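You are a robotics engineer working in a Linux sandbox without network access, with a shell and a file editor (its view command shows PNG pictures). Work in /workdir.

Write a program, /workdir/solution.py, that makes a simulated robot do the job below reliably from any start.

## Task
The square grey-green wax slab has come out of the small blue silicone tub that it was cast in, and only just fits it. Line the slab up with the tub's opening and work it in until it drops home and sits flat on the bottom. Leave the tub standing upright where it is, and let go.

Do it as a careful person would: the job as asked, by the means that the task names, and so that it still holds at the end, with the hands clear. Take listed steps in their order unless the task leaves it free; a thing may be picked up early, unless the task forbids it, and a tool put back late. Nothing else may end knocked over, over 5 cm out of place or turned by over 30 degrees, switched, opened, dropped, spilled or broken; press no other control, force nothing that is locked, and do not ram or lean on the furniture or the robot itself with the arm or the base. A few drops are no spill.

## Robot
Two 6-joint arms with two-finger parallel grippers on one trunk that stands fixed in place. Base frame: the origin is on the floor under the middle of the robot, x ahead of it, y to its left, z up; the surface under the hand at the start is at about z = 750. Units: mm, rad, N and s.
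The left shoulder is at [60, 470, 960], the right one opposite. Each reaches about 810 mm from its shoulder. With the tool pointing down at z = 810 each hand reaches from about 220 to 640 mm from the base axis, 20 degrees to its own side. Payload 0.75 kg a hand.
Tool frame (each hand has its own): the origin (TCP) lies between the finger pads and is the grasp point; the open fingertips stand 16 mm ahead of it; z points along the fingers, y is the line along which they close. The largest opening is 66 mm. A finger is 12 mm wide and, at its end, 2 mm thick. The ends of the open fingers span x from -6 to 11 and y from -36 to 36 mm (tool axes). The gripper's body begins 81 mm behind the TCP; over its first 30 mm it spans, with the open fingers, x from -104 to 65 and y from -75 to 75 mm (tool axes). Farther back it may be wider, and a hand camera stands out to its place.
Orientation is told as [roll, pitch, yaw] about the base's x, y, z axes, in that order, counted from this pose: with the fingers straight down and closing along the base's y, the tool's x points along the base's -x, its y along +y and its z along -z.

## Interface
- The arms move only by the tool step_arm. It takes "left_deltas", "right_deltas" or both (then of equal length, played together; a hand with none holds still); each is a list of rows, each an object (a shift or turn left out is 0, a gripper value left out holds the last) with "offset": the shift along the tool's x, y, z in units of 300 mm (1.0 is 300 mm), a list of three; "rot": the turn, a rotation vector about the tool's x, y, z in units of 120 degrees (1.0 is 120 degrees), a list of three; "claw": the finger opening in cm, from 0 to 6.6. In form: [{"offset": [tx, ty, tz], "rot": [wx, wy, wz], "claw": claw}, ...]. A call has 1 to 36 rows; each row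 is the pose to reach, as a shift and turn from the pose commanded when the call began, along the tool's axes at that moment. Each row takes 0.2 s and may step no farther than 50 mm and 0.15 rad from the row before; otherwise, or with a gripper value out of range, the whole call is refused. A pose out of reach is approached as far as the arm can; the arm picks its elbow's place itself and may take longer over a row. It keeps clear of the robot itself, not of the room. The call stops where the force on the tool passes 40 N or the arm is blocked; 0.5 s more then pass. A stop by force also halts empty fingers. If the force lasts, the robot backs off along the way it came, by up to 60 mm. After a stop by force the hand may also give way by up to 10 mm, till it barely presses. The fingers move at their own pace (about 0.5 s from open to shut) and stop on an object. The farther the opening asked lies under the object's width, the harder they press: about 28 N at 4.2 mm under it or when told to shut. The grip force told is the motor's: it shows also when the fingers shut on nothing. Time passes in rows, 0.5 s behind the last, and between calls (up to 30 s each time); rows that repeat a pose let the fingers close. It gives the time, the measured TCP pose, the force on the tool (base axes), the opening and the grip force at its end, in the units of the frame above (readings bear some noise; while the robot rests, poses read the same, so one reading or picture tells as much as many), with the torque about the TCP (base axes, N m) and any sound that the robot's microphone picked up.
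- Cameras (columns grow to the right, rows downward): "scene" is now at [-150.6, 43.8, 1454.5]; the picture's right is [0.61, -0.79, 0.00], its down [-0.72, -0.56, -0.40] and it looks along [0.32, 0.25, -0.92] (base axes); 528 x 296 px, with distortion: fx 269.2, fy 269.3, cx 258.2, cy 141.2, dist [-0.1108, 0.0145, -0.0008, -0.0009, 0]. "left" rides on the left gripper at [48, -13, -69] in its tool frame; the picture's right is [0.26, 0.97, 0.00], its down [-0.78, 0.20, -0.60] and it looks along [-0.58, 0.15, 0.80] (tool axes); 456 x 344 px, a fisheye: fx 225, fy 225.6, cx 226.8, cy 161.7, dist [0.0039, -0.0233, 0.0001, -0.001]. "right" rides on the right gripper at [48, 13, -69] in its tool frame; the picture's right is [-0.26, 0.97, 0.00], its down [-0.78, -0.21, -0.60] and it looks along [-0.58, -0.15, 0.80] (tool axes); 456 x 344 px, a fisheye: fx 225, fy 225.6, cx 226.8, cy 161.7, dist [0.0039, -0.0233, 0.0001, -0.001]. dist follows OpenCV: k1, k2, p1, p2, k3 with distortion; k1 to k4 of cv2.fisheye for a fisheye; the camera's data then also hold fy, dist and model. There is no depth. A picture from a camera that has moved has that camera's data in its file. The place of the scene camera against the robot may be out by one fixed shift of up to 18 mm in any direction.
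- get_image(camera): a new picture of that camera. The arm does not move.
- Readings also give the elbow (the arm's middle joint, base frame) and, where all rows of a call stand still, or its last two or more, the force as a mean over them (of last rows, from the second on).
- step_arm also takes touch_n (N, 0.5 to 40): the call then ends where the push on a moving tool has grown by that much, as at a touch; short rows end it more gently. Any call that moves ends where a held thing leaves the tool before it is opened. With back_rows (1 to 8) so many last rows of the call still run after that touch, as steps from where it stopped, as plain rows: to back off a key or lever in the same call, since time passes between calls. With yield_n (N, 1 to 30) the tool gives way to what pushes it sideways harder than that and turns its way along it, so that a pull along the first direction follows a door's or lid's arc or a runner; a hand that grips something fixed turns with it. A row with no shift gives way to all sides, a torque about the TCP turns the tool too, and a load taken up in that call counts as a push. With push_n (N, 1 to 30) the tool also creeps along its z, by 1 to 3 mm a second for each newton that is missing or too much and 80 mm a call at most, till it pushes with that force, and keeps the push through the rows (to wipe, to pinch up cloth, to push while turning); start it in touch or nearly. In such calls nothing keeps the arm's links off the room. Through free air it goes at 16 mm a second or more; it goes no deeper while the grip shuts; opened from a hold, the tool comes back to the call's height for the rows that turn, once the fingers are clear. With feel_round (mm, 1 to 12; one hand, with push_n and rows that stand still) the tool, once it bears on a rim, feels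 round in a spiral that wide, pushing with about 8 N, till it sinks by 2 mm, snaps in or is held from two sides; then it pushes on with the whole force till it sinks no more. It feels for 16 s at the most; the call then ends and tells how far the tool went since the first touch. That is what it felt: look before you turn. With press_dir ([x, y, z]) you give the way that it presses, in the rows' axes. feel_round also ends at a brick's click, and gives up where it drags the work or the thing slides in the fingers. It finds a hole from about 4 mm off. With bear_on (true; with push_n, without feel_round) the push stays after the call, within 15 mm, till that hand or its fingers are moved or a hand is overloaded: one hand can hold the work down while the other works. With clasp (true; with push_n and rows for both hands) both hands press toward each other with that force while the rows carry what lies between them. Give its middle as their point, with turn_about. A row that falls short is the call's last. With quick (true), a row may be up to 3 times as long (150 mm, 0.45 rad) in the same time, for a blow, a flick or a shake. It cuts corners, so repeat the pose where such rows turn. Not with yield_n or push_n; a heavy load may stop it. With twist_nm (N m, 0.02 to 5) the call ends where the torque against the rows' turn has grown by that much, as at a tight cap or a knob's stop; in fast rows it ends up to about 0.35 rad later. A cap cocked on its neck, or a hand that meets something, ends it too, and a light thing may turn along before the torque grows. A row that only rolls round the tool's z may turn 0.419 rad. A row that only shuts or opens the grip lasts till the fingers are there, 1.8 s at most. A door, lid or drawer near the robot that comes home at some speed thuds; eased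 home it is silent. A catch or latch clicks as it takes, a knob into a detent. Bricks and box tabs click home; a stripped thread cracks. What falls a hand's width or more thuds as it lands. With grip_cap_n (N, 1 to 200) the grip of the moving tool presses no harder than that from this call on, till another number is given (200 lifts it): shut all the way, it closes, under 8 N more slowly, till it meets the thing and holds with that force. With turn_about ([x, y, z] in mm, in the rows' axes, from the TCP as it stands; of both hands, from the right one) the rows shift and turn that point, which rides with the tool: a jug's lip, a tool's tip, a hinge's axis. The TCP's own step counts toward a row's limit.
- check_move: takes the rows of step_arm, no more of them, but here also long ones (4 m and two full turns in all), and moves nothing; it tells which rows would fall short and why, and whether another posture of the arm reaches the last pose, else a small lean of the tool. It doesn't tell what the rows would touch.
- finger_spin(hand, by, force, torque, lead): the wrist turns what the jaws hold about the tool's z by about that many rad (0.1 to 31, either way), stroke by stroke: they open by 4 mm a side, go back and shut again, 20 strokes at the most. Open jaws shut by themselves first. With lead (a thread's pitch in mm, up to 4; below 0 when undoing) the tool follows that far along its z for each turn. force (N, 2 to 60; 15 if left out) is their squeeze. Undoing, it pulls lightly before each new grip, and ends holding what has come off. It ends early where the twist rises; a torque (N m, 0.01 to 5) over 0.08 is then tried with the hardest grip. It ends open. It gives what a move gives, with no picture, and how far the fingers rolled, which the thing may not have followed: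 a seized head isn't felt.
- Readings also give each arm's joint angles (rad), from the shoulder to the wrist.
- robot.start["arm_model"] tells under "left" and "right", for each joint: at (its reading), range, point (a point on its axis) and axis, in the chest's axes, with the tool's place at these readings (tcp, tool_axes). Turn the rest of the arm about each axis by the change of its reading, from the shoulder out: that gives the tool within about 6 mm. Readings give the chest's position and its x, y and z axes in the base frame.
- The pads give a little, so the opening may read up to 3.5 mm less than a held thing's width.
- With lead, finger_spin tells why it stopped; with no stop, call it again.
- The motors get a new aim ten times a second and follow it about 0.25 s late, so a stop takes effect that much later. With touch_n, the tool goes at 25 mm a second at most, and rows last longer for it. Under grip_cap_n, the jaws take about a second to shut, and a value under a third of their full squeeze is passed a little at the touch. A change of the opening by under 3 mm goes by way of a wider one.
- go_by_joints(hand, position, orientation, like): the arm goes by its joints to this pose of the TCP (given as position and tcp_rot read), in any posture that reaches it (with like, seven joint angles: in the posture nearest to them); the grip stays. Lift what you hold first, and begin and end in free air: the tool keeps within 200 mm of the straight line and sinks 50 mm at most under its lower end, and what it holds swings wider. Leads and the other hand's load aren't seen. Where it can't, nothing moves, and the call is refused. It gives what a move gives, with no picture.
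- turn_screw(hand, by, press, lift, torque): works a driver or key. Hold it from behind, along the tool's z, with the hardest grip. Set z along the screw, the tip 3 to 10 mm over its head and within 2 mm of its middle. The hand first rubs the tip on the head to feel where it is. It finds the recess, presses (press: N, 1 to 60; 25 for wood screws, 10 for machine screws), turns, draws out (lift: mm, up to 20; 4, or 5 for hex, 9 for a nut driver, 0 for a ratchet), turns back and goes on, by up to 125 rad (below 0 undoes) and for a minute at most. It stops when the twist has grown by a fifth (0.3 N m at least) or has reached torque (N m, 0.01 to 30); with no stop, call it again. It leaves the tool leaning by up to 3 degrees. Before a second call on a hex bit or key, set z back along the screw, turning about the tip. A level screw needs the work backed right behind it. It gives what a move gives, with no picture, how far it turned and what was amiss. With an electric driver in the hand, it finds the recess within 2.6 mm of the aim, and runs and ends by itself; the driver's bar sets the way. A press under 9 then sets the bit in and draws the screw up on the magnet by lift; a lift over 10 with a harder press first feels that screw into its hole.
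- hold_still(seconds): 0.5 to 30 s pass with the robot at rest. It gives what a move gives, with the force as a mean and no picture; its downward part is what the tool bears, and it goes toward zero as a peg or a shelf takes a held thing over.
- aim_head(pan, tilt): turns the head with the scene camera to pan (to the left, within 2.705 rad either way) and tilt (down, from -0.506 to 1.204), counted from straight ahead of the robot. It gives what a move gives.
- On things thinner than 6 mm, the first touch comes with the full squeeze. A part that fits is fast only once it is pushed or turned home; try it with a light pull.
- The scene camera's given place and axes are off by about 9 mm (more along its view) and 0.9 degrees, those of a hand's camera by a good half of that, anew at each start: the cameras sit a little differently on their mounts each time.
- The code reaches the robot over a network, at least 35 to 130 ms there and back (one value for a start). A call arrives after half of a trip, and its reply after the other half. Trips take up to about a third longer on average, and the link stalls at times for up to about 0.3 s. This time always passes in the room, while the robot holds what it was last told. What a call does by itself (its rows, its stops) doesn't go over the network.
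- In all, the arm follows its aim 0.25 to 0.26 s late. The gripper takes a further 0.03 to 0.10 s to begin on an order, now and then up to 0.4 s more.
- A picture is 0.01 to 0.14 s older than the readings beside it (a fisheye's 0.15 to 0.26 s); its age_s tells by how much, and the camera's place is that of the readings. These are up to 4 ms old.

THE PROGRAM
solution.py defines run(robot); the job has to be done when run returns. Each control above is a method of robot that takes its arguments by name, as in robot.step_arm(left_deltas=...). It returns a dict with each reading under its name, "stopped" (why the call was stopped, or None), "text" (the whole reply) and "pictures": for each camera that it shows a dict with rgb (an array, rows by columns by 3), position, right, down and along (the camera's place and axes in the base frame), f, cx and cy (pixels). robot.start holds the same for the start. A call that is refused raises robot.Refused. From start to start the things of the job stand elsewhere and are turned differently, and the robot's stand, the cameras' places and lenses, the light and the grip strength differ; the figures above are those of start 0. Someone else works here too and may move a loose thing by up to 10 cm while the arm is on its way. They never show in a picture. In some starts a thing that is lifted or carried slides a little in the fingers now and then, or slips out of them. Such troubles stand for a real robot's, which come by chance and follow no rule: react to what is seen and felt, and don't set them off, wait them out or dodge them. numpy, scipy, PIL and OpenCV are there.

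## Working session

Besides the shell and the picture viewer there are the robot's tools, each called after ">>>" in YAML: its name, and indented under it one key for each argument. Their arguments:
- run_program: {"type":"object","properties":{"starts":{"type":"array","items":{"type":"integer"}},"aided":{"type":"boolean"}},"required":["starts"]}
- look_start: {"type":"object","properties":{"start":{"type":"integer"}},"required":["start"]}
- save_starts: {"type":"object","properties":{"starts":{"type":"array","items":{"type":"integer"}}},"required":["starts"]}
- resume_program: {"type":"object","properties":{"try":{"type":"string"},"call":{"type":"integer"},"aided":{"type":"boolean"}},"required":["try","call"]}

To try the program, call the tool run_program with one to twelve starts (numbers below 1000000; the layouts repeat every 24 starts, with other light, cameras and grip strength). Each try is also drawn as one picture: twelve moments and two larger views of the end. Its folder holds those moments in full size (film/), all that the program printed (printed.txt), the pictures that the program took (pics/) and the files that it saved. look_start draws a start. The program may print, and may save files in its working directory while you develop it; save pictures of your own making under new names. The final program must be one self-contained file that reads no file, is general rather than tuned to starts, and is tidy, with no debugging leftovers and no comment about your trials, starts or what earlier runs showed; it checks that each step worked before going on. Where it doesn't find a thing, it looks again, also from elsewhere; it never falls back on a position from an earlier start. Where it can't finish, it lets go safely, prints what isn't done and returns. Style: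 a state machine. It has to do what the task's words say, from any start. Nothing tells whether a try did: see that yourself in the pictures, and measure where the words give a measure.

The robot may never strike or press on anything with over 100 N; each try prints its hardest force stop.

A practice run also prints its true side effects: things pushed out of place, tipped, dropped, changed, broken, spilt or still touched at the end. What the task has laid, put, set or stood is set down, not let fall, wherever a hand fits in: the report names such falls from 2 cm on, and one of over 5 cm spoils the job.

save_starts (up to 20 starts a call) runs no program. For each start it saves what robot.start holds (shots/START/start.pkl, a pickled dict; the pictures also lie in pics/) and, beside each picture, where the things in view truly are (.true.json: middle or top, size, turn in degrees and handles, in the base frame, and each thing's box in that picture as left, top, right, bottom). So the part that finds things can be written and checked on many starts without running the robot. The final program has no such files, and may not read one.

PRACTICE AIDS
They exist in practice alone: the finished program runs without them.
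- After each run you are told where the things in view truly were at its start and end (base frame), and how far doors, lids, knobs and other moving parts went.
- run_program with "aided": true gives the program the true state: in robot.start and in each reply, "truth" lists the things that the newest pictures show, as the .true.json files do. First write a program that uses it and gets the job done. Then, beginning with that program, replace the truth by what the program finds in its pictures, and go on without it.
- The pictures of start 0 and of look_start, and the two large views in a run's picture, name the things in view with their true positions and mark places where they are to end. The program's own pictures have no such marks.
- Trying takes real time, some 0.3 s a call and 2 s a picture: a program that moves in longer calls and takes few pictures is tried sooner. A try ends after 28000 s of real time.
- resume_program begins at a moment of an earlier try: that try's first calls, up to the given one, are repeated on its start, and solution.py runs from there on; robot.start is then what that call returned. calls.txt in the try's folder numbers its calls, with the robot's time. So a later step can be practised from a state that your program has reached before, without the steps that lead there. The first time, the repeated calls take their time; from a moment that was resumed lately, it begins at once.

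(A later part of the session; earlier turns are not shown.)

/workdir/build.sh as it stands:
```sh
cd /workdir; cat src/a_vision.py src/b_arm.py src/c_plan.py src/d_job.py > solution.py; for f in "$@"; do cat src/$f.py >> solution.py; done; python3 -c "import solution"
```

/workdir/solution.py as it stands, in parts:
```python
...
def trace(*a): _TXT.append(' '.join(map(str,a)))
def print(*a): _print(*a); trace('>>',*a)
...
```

```bash
cd /workdir; cat src/b_arm.py src/c_plan.py; cat dv.sh sm.py
```

```text
# ---------------------------------------------------------------- arms

FINGERS_DOWN = np.diag([-1.0, 1.0, -1.0])


class Setback(Exception):
    """A step did not work out."""


class Linkage:
    """An arm's kinematics, as its motors read them."""
    MOVING = [0, 1, 3, 4, 5, 6]

    def __init__(self, model, chest):
        self.at = np.array(model["at"])[self.MOVING]
        self.limits = np.array(model["range"])[self.MOVING]
        self.points = chest.apply(np.array(model["point"])[self.MOVING])
        axes = np.array(model["axis"])[self.MOVING] @ chest.rot.T
        self.axes = axes / np.linalg.norm(axes, axis=1, keepdims=True)
        self.tool = chest @ Pose(turn(turn_vector(np.array(model["tool_axes"]).T)), np.array(model["tcp"]))
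        shoulder, elbow, wrist = self.points[[1, 2, 4]]
        self.shoulder = shoulder
        self.wrist_in_tool = self.tool.inverse().apply(wrist)
        self.length = np.linalg.norm(elbow - shoulder) + np.linalg.norm(wrist - elbow)

    def spare_reach(self, pose):
        return self.length - np.linalg.norm(pose.apply(self.wrist_in_tool) - self.shoulder)

    def forward(self, joints):
        """The tool's pose and the Jacobian."""
        chain, axes, points = Pose(np.eye(3), np.zeros(3)), [], []
        for axis, point, rot in zip(self.axes, self.points, turn(self.axes * (joints - self.at)[:, None])):
            axes.append(chain.rot @ axis)
            points.append(chain.apply(point))
            chain = chain @ Pose(rot, point - rot @ point)
        pose = chain @ self.tool
        return pose, np.r_[np.cross(axes, pose.pos - np.array(points)).T, np.array(axes).T]

    def inverse(self, pose, joints):
        for _ in range(40):
            now, jacobian = self.forward(joints)
            error = np.r_[pose.pos - now.pos, turn_vector(pose.rot @ now.rot.T)]
            step = np.linalg.lstsq(jacobian, error, rcond=None)[0]
            joints = np.clip(joints + step / max(1, np.abs(step).max() / 0.25), *self.limits.T)
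            if np.abs(step).max() < 1e-5:
                return joints
        raise Setback("a pose is out of reach")


def blend(a, b, share):
    return Pose(a.rot @ turn(share * turn_vector(a.rot.T @ b.rot)), a.pos + share * (b.pos - a.pos))


def separation(a, b):
    return np.linalg.norm(b.pos - a.pos), np.linalg.norm(turn_vector(a.rot.T @ b.rot))


class Hand:
    """One arm with its gripper and camera.

    A joint rests short of its aim by its friction, and beside it by a sag that
    is learnt from move to move; every row leads by both. Poses are levelled:
    `level` turns the read orientation into the one that the camera has seen.
    """
    MAX_ROWS = 34
    STILL = np.array([0.8, 0.8, 1.2, 2.0, 2.0, 2.0]) / 1000
    FRICTION = np.array([2.5, 19.0, 7.0, 2.5, 4.5, 3.0]) / 1000

    def __init__(self, robot, side):
        self.robot, self.side, self.reading = robot, side, robot.start
        axes = np.array(robot.start["chest axes"]).T
        self.linkage = Linkage(robot.start["arm_model"][side], Pose(axes, np.array(robot.start["chest position"])))
        self.aim = self.read_pose
        self.sag = np.array([0.0, 12.0, -2.0, 0.0, 1.0, 0.0]) / 1000
        self.level = np.eye(3)
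        self.mount = self.aim.inverse() @ View(robot.start["pictures"][side]).pose
        self.mount_found = False

    @property
    def read_pose(self):
        rot = Rotation.from_euler("xyz", self.reading[self.side + "_tcp_rot"]).as_matrix()
        return Pose(rot @ FINGERS_DOWN, np.array(self.reading[self.side + "_position"], float))

    @property
    def pose(self):
        read = self.read_pose
        return Pose(self.level @ read.rot, read.pos)

    @property
    def joints(self):
        read = np.array(self.reading[self.side + "_joint angles"])[Linkage.MOVING]
        return self.linkage.inverse(self.read_pose, read)

    @property
    def gap(self):
        return self.reading[self.side + "_finger_gap"]

    @property
    def squeeze(self):
        return self.reading[self.side + "_gripper_force"]

    def can_pose(self, pose):
        """Whether the joints reach this pose with some travel to spare."""
        try:
            joints = self.linkage.inverse(Pose(self.level.T @ pose.rot, pose.pos), self.joints)
        except Setback:
            return False
        return np.abs(joints[:, None] - self.linkage.limits).min() > 0.12

    def send(self, aims, gap=None, **options):
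        """Plays the aims as rows. Gives why the call was stopped, or None."""
        path, rows = [self.aim], []
        for aim in aims:
            last = path[-1]
            shift, angle = separation(last, aim)
            parts = int(max(shift / 45, angle / 0.14)) + 1
            path += [blend(last, aim, (k + 1) / parts) for k in range(parts)]
        for first in range(1, len(path), self.MAX_ROWS):
            batch = path[first:first + self.MAX_ROWS]
            steps = [self.aim.inverse() @ aim for aim in batch]
            rows = [{"offset": (step.pos / 300).tolist(),
                     "rot": (turn_vector(step.rot) / np.radians(120)).tolist(),
                     **({} if gap is None else {"claw": gap / 10})} for step in steps]
            self.reading = self.robot.step_arm(**{self.side + "_deltas": rows}, **options)
            stopped = self.reading["stopped"]
            if stopped:
                self.aim = self.aim_after_stop(stopped, [self.aim] + batch)
                return stopped
            self.aim = batch[-1]
        return None

    def aim_after_stop(self, why, path):
        read = self.read_pose
        if "measured" in why:
            return read
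        line = [blend(a, b, share) for a, b in zip(path, path[1:]) for share in np.linspace(0, 1, 12)]
        return min(line, key=lambda aim: np.linalg.norm(aim.pos - read.pos))

    def move(self, target, speed=70.0, **options):
        """Goes in a straight line, easing in and out. Gives why it was stopped, or None."""
        start, goal = self.read_pose, Pose(self.level.T @ target.rot, target.pos)
        shift, angle = separation(start, goal)
        count = int(max(shift / (0.2 * speed), angle / (0.001 * speed))) + 3
        wanted = resting = self.joints
        aim = self.linkage.inverse(self.aim, resting)
        way, aims = np.zeros(6), []
        for time in np.arange(1, count + 1) / count:
            wanted = self.linkage.inverse(blend(start, goal, (1 - np.cos(np.pi * time)) / 2), wanted)
            going = np.abs(wanted - resting) > self.STILL
            way = np.where(going, np.sign(wanted - resting), way)
            following = going | (way * (wanted - resting) > 0)
            aim = np.where(following, wanted + way * self.FRICTION - self.sag, aim)
            resting = np.where(following, wanted, resting)
            aims.append(self.linkage.forward(aim)[0])
        stopped = self.send(aims + aims[-1:] * 2, **options)
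        if not stopped:
            self.sag += 0.6 * np.clip(self.joints - resting, -0.015, 0.015) * (way != 0)
        return stopped

    def go(self, target, speed=70.0, check=lambda: None):
        """A move that has to get through. Friction alone can cause a stop, so it gets a second, slower try."""
        for pace in (speed, min(speed, 25.0)):
            stopped = self.move(target, pace)
            check()
            if not stopped:
                return
        raise Setback(f"the {self.side} hand was stopped: {stopped}")

    def sink(self, depth):
        """Creeps down at the end of a descent. No joint turns back, so the hand can't overshoot."""
        goal, allowed = self.pose.pos[2] - depth, depth + 6
        while True:
            step = min(self.pose.pos[2] - goal, 5.0, allowed)
            if step < 0.8 or self.send([self.aim.raised(-step * share) for share in (0.5, 1, 1)]):
                return
            allowed -= step

    def set_gap(self, gap):
        self.send([self.aim] * 4, gap)

    def look(self):
        """A new picture, placed by the levelled pose and the true mount."""
        picture = self.robot.get_image(camera=self.side)["pictures"][self.side]
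        if not self.mount_found and self.gap > FULL_GAP - 1.5:
            mount = find_mount(picture, self.mount)
            self.mount, self.mount_found = mount or self.mount, mount is not None
        return View(picture, self.pose @ self.mount)

    def level_by(self, seen):
        """Takes a seen face to be truly level. Gives the turn about the TCP that this means for all else."""
        rot, tcp = turn_upright(seen.rot[:, 2]), self.pose.pos
        self.level = turn_upright((rot @ self.level).T @ UP)
        return Pose(rot, tcp - rot @ tcp)


# ---------------------------------------------------------------- planning

DECK_FRONT, DECK_TOP = 172.0, 842.0
HAND_HULL = np.array([[x, side * y, z] for side in (1, -1) for x, y, z in (
    (6, 36, 16), (-6, 36, 16), (9, 42, 2), (-11, 42, 2), (12, 48, -12), (-16, 48, -12),
    (22, 75, -45), (-25, 75, -45), (65, 25, -62), (65, 75, -81), (-104, 75, -81))], float)
GRIP_DEPTH = 9.5
CARRY_HEIGHT = 43.0
LEAST_SPARE_REACH = 14.0
CLEAR_OF_TUB = 110.0
RELAY_COST = 5.0
IMPOSSIBLE = 1000.0


class Grip(NamedTuple):
    """The tool's pose in the slab's frame, and how poor this grip is for laying the slab down."""
    tool: Pose
    cost: float


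def make_grip(pitch, depth=GRIP_DEPTH, slide=0.0):
    """Fingers pitched forward (degrees), reaching this deep, and slid along the slab's sides."""
    pitch = np.radians(pitch)
    rot = turn([0, -pitch, 0]) @ FINGERS_DOWN
    middle = depth - 5 * abs(np.sin(pitch))
    tips = np.array([slide + 0.7 * middle * np.tan(pitch), 0, -middle])
    cost = ((GRIP_DEPTH - depth) / 2) ** 2 + (slide / 10) ** 2 + ((pitch - 0.07) / 0.35) ** 2
    return Grip(Pose(rot, tips - TIP_AHEAD * rot[:, 2]), cost)


USUAL_GRIPS = [make_grip(pitch) for pitch in range(-8, 25, 8)]
ODD_GRIPS = [make_grip(pitch, depth, slide) for pitch in range(-24, 37, 12)
             for depth in (GRIP_DEPTH, 7.0, 5.0) for slide in range(-12, 13, 6)]


def facing(pose, yaw):
    """The same square, with that one of its four sides ahead which is nearest to the yaw."""
    quarters = np.round((yaw - pose.yaw) / QUARTER)
    return Pose(pose.rot @ turn(quarters * QUARTER * UP), pose.pos)


def backed(tool, distance, behind=0.0):
    """The tool drawn back along its fingers, and toward its camera's side."""
    return tool.shifted(tool.rot @ [behind, 0, -distance])


def deck_clearance(tool):
    hull = tool.apply(HAND_HULL)
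    return np.maximum(hull[:, 0] - DECK_FRONT, hull[:, 2] - DECK_TOP).min()


def tub_clearance(tool, tub):
    """How near the open hand comes to the tub on the last of its way to this pose."""
    hull = (tub.inverse() @ tool).apply(np.r_[HAND_HULL, HAND_HULL - 7 * UP])
    return np.maximum(ring_distance(hull[:, :2], *TUB.rings[0]), hull[:, 2]).min()


def within_reach(hand, tool):
    return hand.linkage.spare_reach(tool) > LEAST_SPARE_REACH / 2 and deck_clearance(tool) > -5


def posture_cost(hand, place, grip, avoid):
    """How awkward it is to hold the slab at this place: stretch, twist, and what stands near.

    With no tub to avoid, the place is the tub itself, where a stretched arm is too coarse.
    """
    tool = place @ grip.tool
    spare, yaw = hand.linkage.spare_reach(tool.raised(40)), abs(place.yaw)
    if spare < LEAST_SPARE_REACH or yaw > 1.7:
        return IMPOSSIBLE
    pitch, roll = -np.arcsin(tool.rot[2, :2])
    cost = (max(0, 85 - spare) / (28 if avoid is None else 40)) ** 2 + yaw ** 4
    cost += ((pitch - 0.07) / 0.35) ** 2 + (roll / 0.25) ** 2 + (max(0, 15 - deck_clearance(tool)) / 6) ** 2
    if avoid is not None:
        clearance = tub_clearance(tool, avoid)
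        cost += (max(0, 18 - clearance) / 5) ** 2 + IMPOSSIBLE * (clearance < 1.5)
    return cost


def best_way(hand, place, grip, avoid):
    """The least cost of holding the slab at this place, and the yaw of the side that is then ahead."""
    ways = [facing(place, yaw) for yaw in (-QUARTER, 0, QUARTER)]
    return min((posture_cost(hand, way, grip, avoid), way.yaw) for way in ways)


class Leg(NamedTuple):
    """One hand's carry: the slab's yaw when taken and when put, and where it goes (None: the tub)."""
    cost: float
    hand: Hand
    grip: Pose
    take_yaw: float
    put_yaw: float
    stopover: Pose = None
    rise: float = CARRY_HEIGHT
    perched: bool = False


def cheapest(legs):
    return min(legs, key=lambda leg: leg.cost)


def best_leg(hand, slab, tub, stopover=None):
    legs = []
    for grip in USUAL_GRIPS:
        take_cost, take_yaw = best_way(hand, slab, grip, tub)
        put_cost, put_yaw = best_way(hand, stopover or tub, grip, stopover and tub)
        legs.append(Leg(take_cost + put_cost, hand, grip.tool, take_yaw, put_yaw, stopover))
    return cheapest(legs)


def plan_leg(hands, slab, tub, favoured=None):
    """The next carry: straight to the tub, or to a stopover from which the other hand takes it on.

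    A stopover lies on the line between the two things, where there is sure to be table.
    """
    legs = [best_leg(hand, slab, tub) for hand in hands]
    for share in np.arange(0.15, 0.8, 0.075):
        for yaw in np.radians([0, 22, 45, 68]):
            spot = Pose.level(slab.pos + share * (tub.pos - slab.pos) * [1, 1, 0], yaw)
            if flat_distance(spot, tub) > CLEAR_OF_TUB:
                for first, second in (hands, hands[::-1]):
                    leg = best_leg(first, slab, tub, spot)
                    legs.append(leg._replace(cost=RELAY_COST + leg.cost + best_leg(second, spot, tub).cost))
    leg = min(legs, key=lambda leg: leg.cost - 1.5 * (leg.hand is favoured))
    return leg if leg.cost < IMPOSSIBLE else None


def plan_put_down(leg, slab, tub, farthest):
    """The leg, sent to a free spot near the tub. The table is bare up to x = farthest."""
    legs, grip = [], Grip(leg.grip, 0.0)
    for distance in (CLEAR_OF_TUB + 10, CLEAR_OF_TUB + 70):
        for angle in np.arange(0, 2 * np.pi, np.pi / 8):
            place = tub.pos + turn(angle * UP) @ [distance, 0, SLAB.height - TUB.height]
            if DECK_FRONT + 65 < place[0] < farthest:
                spot = Pose.level(place)
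                cost, yaw = best_way(leg.hand, spot, grip, tub)
                legs.append(leg._replace(cost=cost + flat_distance(spot, slab) / 60, put_yaw=yaw, stopover=spot))
    if not legs or cheapest(legs).cost >= IMPOSSIBLE:
        raise Setback("no free spot for the slab is within reach")
    return cheapest(legs)


def plan_odd_take(hands, slab, tub, favoured):
    """A way to pick up a slab that lies on or against the tub, or None."""
    legs, rise = [], max(tub.pos[2] + 8 - slab.apply(slab_body())[:, 2].min(), 5)
    for hand in hands:
        for grip in ODD_GRIPS:
            for way in (facing(slab, yaw) for yaw in (-QUARTER, 0, QUARTER)):
                cost = posture_cost(hand, way, grip, tub) + grip.cost + 6 * (hand is not favoured)
                lowest = (way @ grip.tool).apply(HAND_HULL)[:, 2].min()
                if cost < IMPOSSIBLE and lowest > tub.pos[2] - TUB.height + 4:
                    legs.append(Leg(cost, hand, grip.tool, way.yaw, way.yaw, rise=rise, perched=True))
    for leg in sorted(legs, key=lambda leg: leg.cost):
        tool = facing(slab, leg.take_yaw) @ leg.grip
        if leg.hand.can_pose(tool) and leg.hand.can_pose(backed(tool, 80)):
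            return leg
    return None
#!/bin/sh
# compact view of a run's dev log: dv.sh run [from-pattern]
awk '/ fit /{ if ($2==ls && last==1) {n++; if ($4>bs) {bs=$4; bl=$0}; next} else { if (last==1) print bl (n?" (+" n ")":""); ls=$2; bs=$4; bl=$0; n=0; last=1; next } } { if (last==1) print bl (n?" (+" n ")":""); last=0; print }' $1/dev.txt | sed 's/^ *//' | cut -c1-170
import sys,re,pickle,numpy as np
np.set_printoptions(suppress=True,linewidth=220,precision=1)
for run in sys.argv[1:]:
    t=open(run+'/dev.txt').read(); L=pickle.load(open(run+'/log.pkl','rb'))
    best={}
    for e in L:
        if e[0]=='fit': k=(e[1],e[2]); best[k]=max(best.get(k,0),e[8])
    lo=lambda n:min([v for k,v in best.items() if k[1]==n] or [9])
    states=re.findall(r'== (\w+)',t); legs=sorted(set(re.findall(r'== (?:take|line_up) (\w)\w+ pitch(\S+) relay=(\w)',t)))
    held=np.array([[float(v) for v in m] for m in re.findall(r'held \[ *(\S+) +(\S+) +(\S+?) *\] yaw(\S+) lean(\S+)',t)] or [[0]*5])
    F=max([np.linalg.norm(eval(f)) for f in re.findall(r' F(\[.*?\])',t)] or [0])
    tips=re.findall(r'insert: ()(\S+) mm off, tips (\S+),',t)
    print(run[5:],' '.join(''.join(l) for l in legs),f"minshare s{lo('slab'):.2f} t{lo('tub'):.2f} F{F:.0f} stops{t.count('STOP')} snd{t.count('SOUND')} takes{t.count('take: ')} ins{len(tips)} last{tips[-1][1:] if tips else ''} heldrange{np.ptp(held[1:] if len(held)>1 else held,axis=0)}",
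      re.findall(r'inspect: depth (\S+) off (\S+) lean (\S+)',t), ' '.join(s for s in states if s not in 'survey plan size_up_tub find_slab take lift find_tub line_up work_in release inspect finish'.split()))
```

```bash
cd /workdir; sed -i 's/_pot=plan_odd_take; _n=\[\]/_pot=plan_odd_take; _cnt=[]/; s/    _n.append(1)/    _cnt.append(1)/; s/len(_n)<2/len(_cnt)<2/' src/y_prov.py; tail -5 src/y_prov.py; sh build.sh y_prov z_dev
```

```text
_pot=plan_odd_take; _cnt=[]
def plan_odd_take(*a,**k):
    _cnt.append(1)
    return None if _S//2400-100 in(16,17) and len(_cnt)<2 else _pot(*a,**k)
```

>>> run_program:
  starts: [254442,278439,280826,283207]
  aided: true

```text
start 254442: the program ran to its end; ended at 218 s after 103 calls; force stops 0; side effects: none; picture: runs/016_start254442/film.png
truly, at the start (base frame, mm): grey-green wax slab middle [356.0, 36.0, 759.0], turned 61.0 degrees; blue tub top [415.0, -75.0, 754.0], turned -85.0 degrees; blue silicone tub middle [415.0, -75.0, 764.0], turned -85.0 degrees; seven-cup succulent mould middle [611.0, -13.0, 836.0], turned -80.0 degrees; pink heart mould middle [634.0, -191.0, 756.0], turned -87.0 degrees; tool case lid middle [673.0, -25.0, 815.0], turned to -0.0 degrees (shut 0.0, open 100.0); flat daisy mould middle [623.0, -411.0, 755.0], turned -77.0 degrees; lime wax heart middle [726.0, -283.0, 810.0], turned 159.0 degrees; white tool case middle [673.0, -25.0, 778.0], turned -90.0 degrees; ochre wax heart middle [716.0, -252.0, 754.0], turned 110.0 degrees; rose-shaped wax succulent middle [701.0, -318.0, 759.0], turned -90.0 degrees; green wax cactus middle [728.0, -195.0, 764.0], turned -82.0 degrees; small flower mould middle [584.0, -483.0, 756.0], turned -65.0 degrees; pointed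 wax succulent middle [702.0, -349.0, 758.0], turned -90.0 degrees; tulip glass of lime hearts middle [736.0, -289.0, 777.0], turned -39.0 degrees; orange daisy glass candle middle [761.0, -244.0, 771.0], turned -90.0 degrees
truly, at the end (base frame, mm): grey-green wax slab middle [414.0, -76.0, 763.0], turned 95.0 degrees; blue tub top [415.0, -76.0, 754.0], turned -85.0 degrees; blue silicone tub middle [415.0, -76.0, 764.0], turned -85.0 degrees; round candle glass middle [610.0, 310.0, 773.0], turned -90.0 degrees; brown mailer box middle [602.0, 450.0, 763.0], turned -88.0 degrees; small flower mould middle [584.0, -483.0, 756.0], turned -65.0 degrees; flat daisy mould middle [623.0, -411.0, 755.0], turned -77.0 degrees; cactus mould middle [588.0, -538.0, 769.0], turned -90.0 degrees; kitchen scale tare button middle [589.0, 120.0, 769.0], slid to -0.0 (shut 0.0, open 2.0); pink heart mould middle [634.0, -191.0, 756.0], turned -87.0 degrees; round candle glass middle [700.0, 315.0, 773.0], turned -90.0 degrees; heat dial middle [628.0, -584.0, 778.0], turned to 0.0 degrees (shut 0.0, open 252.0); pointed wax succulent middle [702.0, -349.0, 758.0], turned -90.0 degrees; rose-shaped wax succulent middle [701.0, -318.0, 759.0], turned -90.0 degrees; white tissue middle [371.0, -758.0, 794.0], its own corners [[328.0, -749.0, 772.0], [338.0, -784.0, 779.0], [417.0, -773.0, 784.0], [402.0, -745.0, 763.0]], 47% lying open; kitchen scale middle [675.0, 175.0, 759.0], turned -90.0 degrees
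truly, parts that move: tool case lid turns from 0 (shut) to 100 (open) degrees: -0 at the start, -0 to -0 on the way, -0 at the end; kitchen scale tare button slides from 0 (shut) to 2 (open) mm: -0 at the start, -0 to -0 on the way, -0 at the end; heat dial turns from 0 (shut) to 252 (open) degrees: 0 at the start, 0 to 0 on the way, 0 at the end
find_tub: the slab is not between the fingers
Done: the slab sits flat on the bottom of the upright tub, and the hands are clear.

start 278439: the program ran to its end; ended at 157 s after 90 calls; force stops 0; side effects: none; picture: runs/016_start278439/film.png
truly, at the start (base frame, mm): grey-green wax slab middle [364.0, 174.0, 759.0], turned -171.0 degrees; blue tub top [358.0, 55.0, 754.0], turned 3.0 degrees; blue silicone tub middle [358.0, 55.0, 764.0], turned 3.0 degrees; kitchen scale tare button middle [589.0, 120.0, 769.0], slid to -0.0 (shut 0.0, open 2.0); round candle glass middle [610.0, 310.0, 773.0], turned -90.0 degrees; seven-cup succulent mould middle [611.0, -13.0, 836.0], turned -80.0 degrees; brown mailer box middle [602.0, 450.0, 763.0], turned -88.0 degrees; kitchen scale middle [675.0, 175.0, 759.0], turned -90.0 degrees
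truly, at the end (base frame, mm): grey-green wax slab middle [358.0, 56.0, 763.0], turned 93.0 degrees; blue tub top [358.0, 56.0, 754.0], turned 3.0 degrees; blue silicone tub middle [358.0, 56.0, 764.0], turned 3.0 degrees; round candle glass middle [610.0, 310.0, 773.0], turned -90.0 degrees; brown mailer box middle [602.0, 450.0, 763.0], turned -88.0 degrees; small flower mould middle [584.0, -483.0, 756.0], turned -65.0 degrees; flat daisy mould middle [623.0, -411.0, 755.0], turned -77.0 degrees; cactus mould middle [588.0, -538.0, 769.0], turned -90.0 degrees; kitchen scale tare button middle [589.0, 120.0, 769.0], slid to -0.0 (shut 0.0, open 2.0); pink heart mould middle [634.0, -191.0, 756.0], turned -87.0 degrees; round candle glass middle [700.0, 315.0, 773.0], turned -90.0 degrees; rose-shaped wax succulent middle [701.0, -318.0, 759.0], turned -90.0 degrees
truly, parts that move: kitchen scale tare button slides from 0 (shut) to 2 (open) mm: -0 at the start, -0 to -0 on the way, -0 at the end; heat dial turns from 0 (shut) to 252 (open) degrees: 0 at the start, 0 to 0 on the way, 0 at the end; tool case lid turns from 0 (shut) to 100 (open) degrees: -0 at the start, -0 to -0 on the way, -0 at the end
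find_tub: the slab is not between the fingers
Done: the slab sits flat on the bottom of the upright tub, and the hands are clear.

start 280826: the program ran to its end; ended at 184 s after 85 calls; force stops 0; side effects: none; picture: runs/016_start280826/film.png
truly, at the start (base frame, mm): grey-green wax slab middle [410.0, 197.0, 759.0], turned 46.0 degrees; blue tub top [293.0, 54.0, 754.0], turned -131.0 degrees; seven-cup succulent mould middle [511.0, -63.0, 836.0], turned -80.0 degrees; blue silicone tub middle [293.0, 54.0, 764.0], turned -131.0 degrees; brown mailer box middle [502.0, 400.0, 763.0], turned -88.0 degrees; kitchen scale tare button middle [489.0, 70.0, 769.0], slid to -0.0 (shut 0.0, open 2.0); tabbed wick middle [582.0, 327.0, 785.0], turned -90.0 degrees; round candle glass middle [510.0, 260.0, 773.0], turned -90.0 degrees; tool case lid middle [573.0, -75.0, 815.0], turned to -0.0 degrees (shut 0.0, open 100.0); ink pad middle [550.0, 545.0, 758.0], turned -90.0 degrees; rubber stamp middle [610.0, 400.0, 789.0], turned -85.0 degrees; tabbed wick middle [614.0, 339.0, 785.0], turned -90.0 degrees; white tool case middle [573.0, -75.0, 778.0], turned -90.0 degrees; round candle glass middle [600.0, 265.0, 773.0], turned -90.0 degrees; kitchen scale middle [575.0, 125.0, 759.0], turned -90.0 degrees; pink heart mould middle [534.0, -241.0, 756.0], turned -87.0 degrees
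truly, at the end (base frame, mm): grey-green wax slab middle [292.0, 56.0, 763.0], turned 49.0 degrees; blue tub top [292.0, 55.0, 754.0], turned -131.0 degrees; brown mailer box middle [502.0, 400.0, 763.0], turned -88.0 degrees; round candle glass middle [510.0, 260.0, 773.0], turned -90.0 degrees; pink heart mould middle [534.0, -241.0, 756.0], turned -87.0 degrees; flat daisy mould middle [523.0, -461.0, 755.0], turned -77.0 degrees; tabbed wick middle [582.0, 327.0, 785.0], turned -90.0 degrees; small flower mould middle [485.0, -533.0, 756.0], turned -65.0 degrees; blue silicone tub middle [292.0, 55.0, 764.0], turned -131.0 degrees; tabbed wick middle [614.0, 339.0, 785.0], turned -90.0 degrees; round candle glass middle [600.0, 265.0, 773.0], turned -90.0 degrees; lime wax heart middle [626.0, -333.0, 810.0], turned 159.0 degrees; rubber stamp middle [610.0, 400.0, 789.0], turned -85.0 degrees; rose-shaped wax succulent middle [601.0, -368.0, 759.0], turned -90.0 degrees; seven-cup succulent mould middle [511.0, -63.0, 836.0], turned -80.0 degrees; ink pad middle [550.0, 545.0, 758.0], turned -90.0 degrees
truly, parts that move: kitchen scale tare button slides from 0 (shut) to 2 (open) mm: -0 at the start, -0 to -0 on the way, -0 at the end; tool case lid turns from 0 (shut) to 100 (open) degrees: -0 at the start, -0 to -0 on the way, -0 at the end
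find_tub: the slab is not between the fingers
Done: the slab sits flat on the bottom of the upright tub, and the hands are clear.

start 283207: the program ran to its end; ended at 169 s after 83 calls; force stops 0; side effects: none; picture: runs/016_start283207/film.png
truly, at the start (base frame, mm): grey-green wax slab middle [372.0, 51.0, 759.0], turned 32.0 degrees; blue tub top [338.0, -160.0, 754.0], turned -164.0 degrees; blue silicone tub middle [338.0, -160.0, 764.0], turned -164.0 degrees; seven-cup succulent mould middle [611.0, -113.0, 836.0], turned -80.0 degrees; tool case lid middle [673.0, -125.0, 815.0], turned to -0.0 degrees (shut 0.0, open 100.0); pink heart mould middle [634.0, -291.0, 756.0], turned -87.0 degrees; white tool case middle [673.0, -125.0, 778.0], turned -90.0 degrees
truly, at the end (base frame, mm): grey-green wax slab middle [338.0, -159.0, 763.0], turned 107.0 degrees; blue tub top [338.0, -159.0, 754.0], turned -163.0 degrees; blue silicone tub middle [338.0, -159.0, 764.0], turned -163.0 degrees; brown mailer box middle [602.0, 350.0, 763.0], turned -88.0 degrees; round candle glass middle [610.0, 210.0, 773.0], turned -90.0 degrees; pink heart mould middle [634.0, -291.0, 756.0], turned -87.0 degrees; seven-cup succulent mould middle [611.0, -113.0, 836.0], turned -80.0 degrees; ink pad middle [650.0, 495.0, 758.0], turned -90.0 degrees; flat daisy mould middle [623.0, -511.0, 755.0], turned -77.0 degrees; small flower mould middle [584.0, -583.0, 756.0], turned -65.0 degrees; rubber stamp middle [710.0, 350.0, 789.0], turned -85.0 degrees
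truly, parts that move: tool case lid turns from 0 (shut) to 100 (open) degrees: -0 at the start, -0 to -0 on the way, -0 at the end; kitchen scale tare button slides from 0 (shut) to 2 (open) mm: -0 at the start, -0 to -0 on the way, -0 at the end
find_tub: the slab is not between the fingers
Done: the slab sits flat on the bottom of the upright tub, and the hands are clear.
```

```bash
cd /workdir; python3 sm.py runs/016_*; for r in runs/016_start278439 runs/016_start280826; do echo; echo $r; ./dv.sh $r | awk '/>> find_tub/{p=1} p' | head -70; done
```

```text
016_start254442 l-24T l8T r16F minshare s0.87 t0.13 F28 stops2 snd0 takes13 ins2 last('0.5', '2.1') heldrange[ 3.   2.   3.1  0.3 16.6] [('1.8', '57.5', '45.6'), ('-5.2', '0.3', '0.6')] recover return_to_tub free_slab set_down set_down
016_start278439 l-0F l-24T l8F minshare s0.90 t0.91 F22 stops2 snd0 takes11 ins2 last('0.3', '2.4') heldrange[13.2  2.6 11.1  0.4 23.1] [('3.7', '1.8', '30.1'), ('3.5', '1.8', '30.1'), ('-6.1', '0.6', '0.6')] recover return_to_tub free_slab press free_slab set_down
016_start280826 l-0F l36T minshare s0.81 t0.49 F20 stops2 snd0 takes9 ins2 last('1.4', '2.6') heldrange[10.4  1.1 13.2  0.8 37.3] [('3.9', '1.7', '33.2'), ('3.5', '1.6', '32.8'), ('-5.8', '1.5', '0.1')] recover return_to_tub free_slab press free_slab set_down
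016_start283207 r16F r24T r8F minshare s0.40 t0.81 F23 stops1 snd0 takes9 ins2 last('0.5', '2.5') heldrange[ 6.8  3.2  1.9  0.4 15. ] [('0.8', '59.9', '45.0'), ('-5.7', '0.3', '0.5')] recover return_to_tub free_slab set_down

runs/016_start278439
>> find_tub: the slab is not between the fingers
== recover left pitch8 relay=False
#26 t45.2 move left [365.  63. 880.] err [1.  0.5 0.2] [ 0.1 -0.1  0.2] F[0.1, 0.9, -8.0] gap44.1
#27 t49.4 move left [300. 338. 950.] err [-2.3 -0.3  5.5] [-0.9 -1.2  0.1] F[10.0, -7.3, -0.7] gap44.1
== survey left pitch8 relay=False
#29 pic scene slab [359.0, 61.0, 774.0] y-178.0 t31  tub [358.0, 55.0, 764.0] y3.0 t0
glance slab 0.71 [378.  64. 769.]
glance tub 0.66 [366.  62. 778.]
== return_to_tub left pitch8 relay=False
#31 t58.4 move left [344.  55. 910.] err [ 1.5  0.3 -2. ] [ 0.4  0.  -0.1] F[-9.4, 17.5, -2.2] gap66.1
== inspect left pitch8 relay=False
#32 t61.0 move left [353.  55. 850.] err [-0.9 -0.9 -1.5] [ 0.2 -0.1 -0.1] F[3.2, -5.0, 5.3] gap66.1
#33 pic left slab [359.0, 61.0, 774.0] y-178.0 t31  tub [358.0, 55.0, 764.0] y3.0 t0
fit slab share 0.98 [364.9  54.4 782.3] yaw-2.3 lean30.1
fit tub share 0.95 [363.3  53.5 778.5] yaw-1.6 lean0.1
inspect: depth 3.7 off 1.8 lean 30.1 turned 0.7
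== free_slab left pitch8 relay=False
== press left pitch8 relay=False
#35 t65.4 move left [361.  70. 822.] err [ 0.8  0.2 -1. ] [-0.3 -0.  -0. ] F[1.4, -3.3, 5.5] gap0.0
#36 STOP stopped in row 10 (left hand): the force on the tool changed by as much as was asked; the commanded pose now lies on the row's line, as far along as the tool got
#36 t68.0 move left [361.  70. 786.] err [ 2.5 -3.4 20.1] [-1.2 -0.8  0.2] F[-1.4, 1.7, -1.7] gap0.0
#37 t70.2 move left [361.  70. 834.] err [ 3.5 -3.7  5.3] [-1.5 -1.1  0.4] F[0.3, 1.6, -8.6] gap0.0
== inspect left pitch8 relay=False
#39 t73.8 move left [353.  54. 850.] err [ 0.1 -2.7  1.7] [-0.9 -0.5 -0. ] F[-9.3, 16.3, 0.7] gap66.0
#40 pic left slab [359.0, 61.0, 774.0] y-178.0 t31  tub [358.0, 55.0, 764.0] y3.0 t0
fit slab share 0.95 [365.2  54.7 782.2] yaw-2.3 lean30.1
fit tub share 0.94 [363.5  54.  778.7] yaw-1.6 lean0.1
inspect: depth 3.5 off 1.8 lean 30.1 turned 0.7
== free_slab left pitch8 relay=False
#41 t76.3 move left [348.  52. 885.] err [-0.8 -2.   0.6] [-0.5 -0.2 -0. ] F[-0.6, 1.2, -9.2] gap66.0
#42 t81.3 move left [365.  56. 879.] err [-0.9 -0.2  1.2] [-0.3  0.1 -0.6] F[-13.2, 17.6, -2.7] gap66.0
== take left pitch-24 relay=True
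#43 t83.1 move left [365.  58. 864.] err [-0.1  0.8 -2.3] [-0.1  0.2 -0.1] F[2.8, -7.1, 3.7] gap66.0
#44 pic left slab [359.0, 61.0, 774.0] y-178.0 t31  tub [358.0, 55.0, 764.0] y3.0 t0
fit slab share 1.00 [360.6  59.8 781.8] yaw-1.8 lean32.3
take: 65 mm short, [-4.6 -4.4  0.9] off, turned -0.0
#45 t85.4 move left [362.  66. 823.] err [ 2.1 -1.9  0.7] [-0.2  0.1  0.3] F[0.6, -1.5, 6.2] gap66.0
#46 pic left slab [359.0, 61.0, 774.0] y-178.0 t31  tub [358.0, 55.0, 764.0] y3.0 t0
fit slab share 1.00 [360.7  59.9 782.2] yaw-1.9 lean30.7
take: 24 mm short, [-1.5 -2.1  1.4] off, turned 0.3
#47 t87.5 move left [362.  69. 802.] err [ 0.4 -3.6  3. ] [-0.3 -0.4  0.2] F[11.0, -17.4, -3.1] gap66.0
#50 sink 6.0 went [ 1.8 -1.6 -2.6] in 3 gap66.0 sq0.1
#51 pic left slab [359.0, 61.0, 774.0] y-178.0 t31  tub [358.0, 55.0, 764.0] y3.0 t0
fit slab share 1.00 [360.5  59.9 782.3] yaw-2.0 lean30.6
take: 0 mm short, [-3.3 -2.8  6.1] off, turned 0.7
#52 t93.1 move left [362.  67. 823.] err [-0.8  1.4 -0.9] [ 0.1  0.2 -0.2] F[-0.6, 1.5, -8.0] gap66.0
#53 pic left slab [359.0, 61.0, 774.0] y-178.0 t31  tub [358.0, 55.0, 764.0] y3.0 t0
fit slab share 1.00 [360.1  59.5 782.3] yaw-2.1 lean31.0
take: 24 mm short, [ 1.2  0.6 -1.8] off, turned -0.1
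#54 t95.0 move left [361.  69. 802.] err [-1.6  1.9 -2.1] [ 0.3  0.3 -0.2] F[-5.2, 8.4, 3.6] gap66.0
#55 sink 0.8 went [ 0.1 -0.1 -0.2] in 1 gap66.0 sq0.0
#56 pic left slab [359.0, 61.0, 774.0] y-178.0 t31  tub [358.0, 55.0, 764.0] y3.0 t0
fit slab share 1.00 [359.9  59.6 782.6] yaw-2.3 lean30.6
take: 0 mm short, [ 1.3  1.3 -0.4] off, turned -0.3
== lift left pitch-24 relay=True held [-12.9  -1.3 -15.8] yaw0.2 lean23.4
#58 t100.5 move left [360.  71. 832.] err [ 1.  -0.1 -0. ] [ 0.  -0.2 -0.2] F[-1.0, 2.6, -8.5] gap53.6
== set_down left pitch-24 relay=True held [-12.9  -1.3 -15.8] yaw0.2 lean23.4
#59 t107.9 move left [336. 166. 822.] err [ 0.  -3.2 -0.3] [-0.8  0.1  0.1] F[0.4, -1.0, 2.8] gap53.6
#60 pic left slab [314.0, 159.0, 808.0] y95.0 t1  tub [358.0, 56.0, 764.0] y3.0 t0
fit slab share 0.90 [318.1 162.5 813.5] yaw1.1 lean1.7
fit tub share 0.96 [352.4  55.  776.6] yaw-2.0 lean2.0 (+1)
#61 t110.7 move left [335. 165. 790.] err [ 1.  -2.7  1.3] [-0.6 -0.1 -0.6] F[0.8, -1.1, 4.1] gap53.6
#62 STOP stopped in row 9 (left hand): the force on the tool changed by as much as was asked; the commanded pose now lies on the row's line, as far along as the tool got
#62 t113.1 move left [335. 165. 768.] err [ 2.1 -0.8  5.9] [-0.3 -0.3 -0.3] F[1.2, -0.8, -1.1] gap53.6
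#64 t117.1 move left [363. 163. 840.] err [0.9 0.7 0.9] [-0.6 -0.6  0.1] F[-2.3, 1.2, -8.7] gap66.0
#65 pic left slab [316.0, 161.0, 759.0] y94.0 t0  tub [358.0, 56.0, 764.0] y3.0 t0
fit slab share 1.00 [319.1 164.8 765. ] yaw-0.2 lean1.2
== plan left pitch-24 relay=True
== find_slab left pitch8 relay=False
#66 t119.4 move left [379. 163. 882.] err [1.  1.8 0.5] [-0.2 -0.3  0.2] F[-1.7, 1.0, -7.9] gap66.0

runs/016_start280826
>> find_tub: the slab is not between the fingers
== recover left pitch-0 relay=False
#27 t63.5 move left [287.  41. 877.] err [-1.3 -0.4 -1.6] [0.1 0.3 0.4] F[-0.4, 2.1, -8.5] gap44.0
#28 t67.7 move left [300. 338. 950.] err [-1.8 -2.6  5.8] [-1.2 -0.9 -0.3] F[7.2, -6.2, -2.6] gap44.0
== survey left pitch-0 relay=False
#30 pic scene slab [287.0, 50.0, 775.0] y49.0 t33  tub [293.0, 55.0, 764.0] y-131.0 t0
glance slab 0.72 [292.  60. 769.]
glance tub 0.72 [286.  62. 778.]
== return_to_tub left pitch-0 relay=False
#32 t76.5 move left [292.  49. 908.] err [ 1.   2.  -4.6] [ 0.6 -0.1  0.1] F[-8.5, 17.9, -2.4] gap65.8
== inspect left pitch-0 relay=False
#33 t79.2 move left [292.  49. 848.] err [ 1.2 -0.7 -0.8] [ 0.3 -0.1  0.1] F[1.8, -4.5, 5.6] gap65.8
#34 pic left slab [287.0, 50.0, 775.0] y49.0 t33  tub [293.0, 55.0, 764.0] y-131.0 t0
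fit slab share 0.85 [290.8  50.  780.4] yaw42.4 lean33.2 (+52)
fit tub share 0.85 [292.5  49.8 776.5] yaw42.6 lean0.4 (+21)
inspect: depth 3.9 off 1.7 lean 33.2 turned 0.2
== free_slab left pitch-0 relay=False
== press left pitch-0 relay=False
#36 t91.8 move left [280.  39. 822.] err [ 1.2  0.9 -1. ] [-0.   0.1 -0.1] F[3.2, -4.7, 6.5] gap0.0
#37 STOP stopped in row 11 (left hand): the force on the tool changed by as much as was asked; the commanded pose now lies on the row's line, as far along as the tool got
#37 t94.5 move left [280.  39. 784.] err [ 2.4 -0.7 22.5] [-0.4 -0.1 -0.1] F[-2.3, 5.9, -1.7] gap0.0
#38 t96.8 move left [280.  39. 832.] err [ 2.1 -3.9  4. ] [-1.3 -0.5 -0.1] F[-1.2, 1.9, -9.3] gap0.0
== inspect left pitch-0 relay=False
#40 t100.6 move left [293.  50. 848.] err [ 1.4 -0.6  2.5] [-0.4 -0.1 -0.4] F[5.3, -13.1, -5.6] gap66.0
#41 pic left slab [287.0, 50.0, 774.0] y49.0 t32  tub [292.0, 54.0, 764.0] y-131.0 t0
fit slab share 0.87 [290.8  49.5 780.1] yaw42.8 lean32.8 (+52)
fit tub share 0.85 [292.4  49.3 776.6] yaw42.4 lean0.4 (+21)
inspect: depth 3.5 off 1.6 lean 32.8 turned 0.4
== free_slab left pitch-0 relay=False
#42 t112.0 move left [294.  49. 885.] err [-0.2  0.7  1.4] [-0.2 -0.2  0.1] F[-0.5, 2.4, -8.6] gap66.0
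#43 t113.7 move left [280.  38. 878.] err [-0.2 -0.7 -0.2] [ 0.1 -0.1 -0.2] F[-7.3, 19.0, -1.2] gap66.0
== take left pitch36 relay=True
#44 t115.5 move left [280.  39. 863.] err [ 1.4 -0.8  0.7] [-0.1 -0.2  0.2] F[1.9, -5.6, 6.2] gap66.0
#45 pic left slab [287.0, 50.0, 774.0] y49.0 t32  tub [292.0, 54.0, 764.0] y-131.0 t0
fit slab share 0.81 [290.8  47.4 780.9] yaw42.9 lean31.4 (+21)
take: 65 mm short, [ 1.8 -0.3  1. ] off, turned -0.1
#46 t120.0 move left [281.  38. 822.] err [ 0.8 -1.   0.7] [-0.4  0.2  0.4] F[2.6, -3.8, 5.1] gap66.0
#47 pic left slab [287.0, 50.0, 774.0] y49.0 t32  tub [292.0, 54.0, 764.0] y-131.0 t0
fit slab share 0.93 [290.7  46.8 781.3] yaw42.8 lean31.8
take: 24 mm short, [-0.1 -1.   0.3] off, turned 0.3
#48 t122.2 move left [282.  39. 802.] err [ 0.6  1.1 -1. ] [ 0.4 -0.1 -0.5] F[-1.6, 1.2, 4.3] gap66.0
#49 sink 2.0 went [ 0.3  0.  -2. ] in 1 gap66.0 sq0.2
#50 pic left slab [287.0, 50.0, 774.0] y49.0 t32  tub [292.0, 54.0, 764.0] y-131.0 t0
fit slab share 0.89 [291.1  47.1 781. ] yaw42.4 lean32.7
take: 0 mm short, [0.5 0.2 0.7] off, turned 0.1
== lift left pitch36 relay=True held [  9.6  -0.2 -18.8] yaw0.0 lean37.3
#52 t127.3 move left [283.  40. 833.] err [ 0.6  0.4 -1.2] [-0.  -0.3  0.1] F[-1.2, 2.8, -9.3] gap53.7
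== set_down left pitch36 relay=True held [  9.6  -0.2 -18.8] yaw0.0 lean37.3
#53 t132.2 move left [319. 160. 820.] err [ 4.4 -0.1  3.3] [-0.6 -0.9  0.8] F[4.4, -12.0, -6.5] gap53.7
#54 pic left slab [346.0, 177.0, 803.0] y8.0 t5  tub [292.0, 55.0, 764.0] y-131.0 t0
fit slab share 0.82 [342.8 160.6 813.8] yaw1.6 lean1.1 (+21)
fit tub share 0.49 [273.1  47.8 775.7] yaw44.0 lean0.3 (+20)
#55 t136.6 move left [319. 160. 789.] err [3.1 1.  0.3] [-0.3 -0.6  0.5] F[0.8, -4.6, 3.9] gap53.7
#56 STOP stopped in row 5 (left hand): the force on the tool changed by as much as was asked; the commanded pose now lies on the row's line, as far along as the tool got
#56 t138.2 move left [319. 160. 767.] err [ 2.8  2.4 14.5] [ 0.3 -0.3  0.4] F[1.4, -2.0, -3.7] gap53.7
#58 t142.4 move left [279. 163. 837.] err [0.2 3.9 6.3] [-0.  -0.3  0.1] F[4.6, -10.9, -7.7] gap66.2
#59 pic left slab [345.0, 179.0, 759.0] y7.0 t0  tub [292.0, 55.0, 764.0] y-131.0 t0
fit slab share 0.99 [339.8 160.9 768.9] yaw-0.3 lean3.0
== plan left pitch36 relay=True
== find_slab left pitch-0 relay=False
#60 t144.6 move left [254. 168. 876.] err [-0.6  1.5  4.9] [-0.3 -0.1  0.1] F[3.5, -9.6, -6.8] gap66.2
#61 t147.4 move left [306. 157. 902.] err [-2.7 -4.   1.2] [-0.8  0.5 -0.5] F[-9.9, 12.1, -1.8] gap66.2
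#62 pic left slab [345.0, 179.0, 759.0] y7.0 t0  tub [292.0, 55.0, 764.0] y-131.0 t0
fit slab share 1.00 [352.6 162.7 765.9] yaw0.4 lean2.4
== take left pitch-0 relay=False
#63 t150.9 move left [350. 168. 837.] err [ 1.4 -2.   1.2] [-0.5  0.3 -0.3] F[1.4, -2.1, 6.1] gap66.2
#64 pic left slab [345.0, 179.0, 759.0] y7.0 t0  tub [292.0, 55.0, 764.0] y-131.0 t0
fit slab share 1.00 [348.7 173.7 766.6] yaw-0.2 lean0.7
take: 65 mm short, [ 2.1 -8.5 -0.1] off, turned 0.3
#65 t153.4 move left [350. 174. 797.] err [0.8 0.2 0.4] [-0.2 -0.1 -0. ] F[3.2, -3.7, 4.8] gap66.2
```

```bash
cd /workdir; ls runs | grep 302436; r=$(ls -d runs/*302436 | tail -1); ./dv.sh $r | head -70
```

```text
015_start302436
== survey
#2 pic scene slab [241.0, 39.0, 759.0] y158.0 t0  tub [255.0, -82.0, 764.0] y-47.0 t0
glance slab 0.91 [254.  38. 769.]
glance tub 0.89 [262. -84. 778.]
== plan
== size_up_tub right pitch-0 relay=False
#3 t6.8 move left [300. 338. 950.] err [-0.2 -0.4  3.8] [-1.  -0.7 -0. ] F[10.4, -6.9, 1.4] gap66.2
#4 t10.6 move right [237. -59. 910.] err [-0.4 -0.2  0.8] [ 0.   0.  -0.2] F[-5.4, -15.3, -0.6] gap66.1
#5 pic right slab [241.0, 39.0, 759.0] y158.0 t0  tub [255.0, -82.0, 764.0] y-47.0 t0
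fit tub share 1.00 [252.4 -81.9 776.4] yaw41.4 lean1.2
#7 t19.6 move right [261. -78. 834.] err [ 1.6 -0.   1.2] [-0.3 -0.5  0.1] F[-4.4, -6.4, 2.5] gap66.1
#8 pic right slab [241.0, 39.0, 759.0] y158.0 t0  tub [255.0, -82.0, 764.0] y-47.0 t0
fit tub share 1.00 [256.5 -79.1 777.1] yaw41.2 lean0.0
== find_slab right pitch-8 relay=False
>> find_slab: the slab is not in the hand camera's sight
== recover right pitch-8 relay=False
#9 t22.8 move right [262. -78. 885.] err [ 1.  -1.6 -2. ] [-0.1 -0.1  0.1] F[0.0, -0.7, -9.5] gap66.1
#10 t26.8 move right [ 300. -338.  950.] err [-1.4  0.8  3.1] [ 0.9 -0.3  0.3] F[9.7, 6.1, -2.7] gap66.1
== survey right pitch-8 relay=False
#12 pic scene slab [241.0, 39.0, 759.0] y158.0 t0  tub [255.0, -82.0, 764.0] y-47.0 t0
glance slab 0.89 [252.  38. 769.]
glance tub 0.88 [262. -84. 778.]
== plan right pitch-8 relay=False
== find_slab right pitch-8 relay=False
#13 t35.0 move right [230.  44. 905.] err [ 0.2  0.4 -4.8] [-0.8 -0.1 -0.4] F[-9.6, -25.3, -3.1] gap66.1
#14 pic right slab [241.0, 39.0, 759.0] y158.0 t0  tub [255.0, -82.0, 764.0] y-47.0 t0
fit slab share 1.00 [242.7  38.1 766.2] yaw67.0 lean0.8
== take right pitch-8 relay=False
#15 t38.1 move right [254.  35. 838.] err [ 0.7 -0.  -2. ] [-0.2 -0.1 -0.2] F[1.7, 4.7, 6.5] gap66.1
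#16 pic right slab [241.0, 39.0, 759.0] y158.0 t0  tub [255.0, -82.0, 764.0] y-47.0 t0
fit slab share 1.00 [244.3  39.3 766.9] yaw66.6 lean0.4
take: 65 mm short, [ 0.8  0.  -2.6] off, turned 0.3
#17 t40.6 move right [249.  37. 798.] err [ 0.5 -0.7 -0.8] [ 0.1  0.1 -0.1] F[0.8, 1.2, 6.0] gap66.1
#18 pic right slab [241.0, 39.0, 759.0] y158.0 t0  tub [255.0, -82.0, 764.0] y-47.0 t0
fit slab share 0.98 [244.7  38.6 767.5] yaw66.5 lean0.5
take: 24 mm short, [ 0.5 -0.  -1.5] off, turned -0.0
#19 t42.6 move right [246.  38. 778.] err [ 1.3 -0.9 -0.5] [ 0.2  0.1 -0. ] F[2.8, 4.6, 5.9] gap66.1
#20 sink 2.4 went [-1.4 -0.8 -3.5] in 1 gap66.1 sq0.0
#21 pic right slab [241.0, 39.0, 759.0] y158.0 t0  tub [255.0, -82.0, 764.0] y-47.0 t0
fit slab share 1.00 [244.   38.3 767.9] yaw66.4 lean0.7
take: 0 mm short, [ 1.5 -1.1 -1.5] off, turned 0.0
== lift right pitch-8 relay=False held [-2.1  1.1 -5.9] yaw-0.0 lean7.9
#23 t48.1 move right [246.  36. 816.] err [-0.7 -1.4 -5.6] [-0.8  0.2  0.1] F[-1.6, -1.9, -8.9] gap53.5
== find_tub right pitch-8 relay=False held [-2.1  1.1 -5.9] yaw-0.0 lean7.9
#24 t53.8 move right [262. -76. 817.] err [-1.8  1.5  1.3] [ 0.  -0.1  0.2] F[8.4, 18.0, -4.8] gap53.5
#25 pic right slab [256.0, -79.0, 804.0] y-137.0 t1  tub [255.0, -82.0, 764.0] y-47.0 t0
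fit slab share 0.93 [257.7 -76.4 812.2] yaw41.7 lean1.5
fit tub share 1.00 [256.2 -79.1 776.7] yaw41.2 lean0.1
== line_up right pitch-8 relay=False held [-2.   0.2 -6. ] yaw0.1 lean8.9
#26 t56.0 move right [259. -77. 806.] err [-0.3  0.9  3.3] [ 0.6 -0.5 -0. ] F[1.1, 3.0, 4.8] gap53.5
#27 pic right slab [254.0, -81.0, 796.0] y-137.0 t2  tub [255.0, -82.0, 764.0] y-47.0 t0
fit slab share 0.95 [256.  -78.2 804.1] yaw41.1 lean0.9
fit tub share 1.00 [256.5 -79.2 776.6] yaw41.2 lean0.2
insert: 1.1 mm off, tips 15.8, turned 0.1, leaning 0.9
== work_in right pitch-8 relay=False held [-2.1  0.1 -6. ] yaw0.1 lean8.8
#28 t58.1 move right [259. -77. 800.] err [ 1.  -0.5  1. ] [ 0.3  0.1 -0.1] F[-7.7, -11.9, 3.9] gap53.5
#30 sink 4.8 went [ 1.4  1.5 -4.7] in 2 gap53.5 sq29.2
#31 pic right slab [257.0, -81.0, 783.0] y-137.0 t2  tub [255.0, -82.0, 764.0] y-47.0 t0
fit slab share 0.96 [258.9 -78.2 790.7] yaw40.9 lean0.5
fit tub share 0.97 [256.6 -79.  777. ] yaw41.0 lean0.5
insert: 2.4 mm off, tips 2.0, turned 0.1, leaning 0.5
== release right pitch-8 relay=False held [-2.2  0.1 -5.9] yaw-0.0 lean8.6
#33 t65.5 move right [261. -76. 821.] err [-0.1 -0.9 -1.1] [-0.4  0.1  0.4] F[-2.0, -1.5, -10.2] gap59.2
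== inspect right pitch-8 relay=False
#35 t69.1 move right [264. -72. 848.] err [ 0.5 -0.2  1.8] [ 0.   0.1 -0.1] F[5.6, 8.2, -5.8] gap66.0
#36 pic right slab [257.0, -81.0, 763.0] y-137.0 t0  tub [255.0, -82.0, 764.0] y-47.0 t0
fit slab share 1.00 [257.6 -78.  771.5] yaw41.8 lean0.1
fit tub share 1.00 [256.3 -78.4 777. ] yaw41.2 lean0.2
inspect: depth -5.5 off 1.3 lean 0.1 turned 0.6
== finish right pitch-8 relay=False
```

```bash
cd /workdir; cp -r src bak/src2; sed -i 's/        path, rows = \[self.aim\], \[\]/        path = [self.aim]/' src/b_arm.py
cat > build.sh <<'EOF'
cd /workdir
if [ $# -eq 0 ]; then cat src/a_vision.py src/b_arm.py src/c_plan.py src/d_job.py | grep -v '^ *trace(' > solution.py
else cat src/a_vision.py src/b_arm.py src/c_plan.py src/d_job.py > solution.py; for f in "$@"; do cat src/$f.py >> solution.py; done; fi
python3 -c "import solution"
EOF
sh build.sh; wc solution.py; grep -n "trace\|truth\|open(" solution.py; awk 'length>120{print FILENAME": "FNR": "length}' solution.py; python3 -m pyflakes solution.py 2>&1 | head; python3 - <<'EOF'
import ast,re
s=open('solution.py').read(); t=ast.parse(s)
names=set()
for n in ast.walk(t):
    if isinstance(n,(ast.FunctionDef,ast.ClassDef)): names.add(n.name)
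    elif isinstance(n,ast.Name) and isinstance(n.ctx,ast.Store): names.add(n.id)
    elif isinstance(n,ast.Attribute) and isinstance(n.ctx,ast.Store): names.add(n.attr)
print([n for n in names if len(re.findall(r'\b'+n+r'\b',s))<2])
EOF
```

```text
 1178  5977 51647 solution.py
python3.13: No module named pyflakes
['__matmul__']
```

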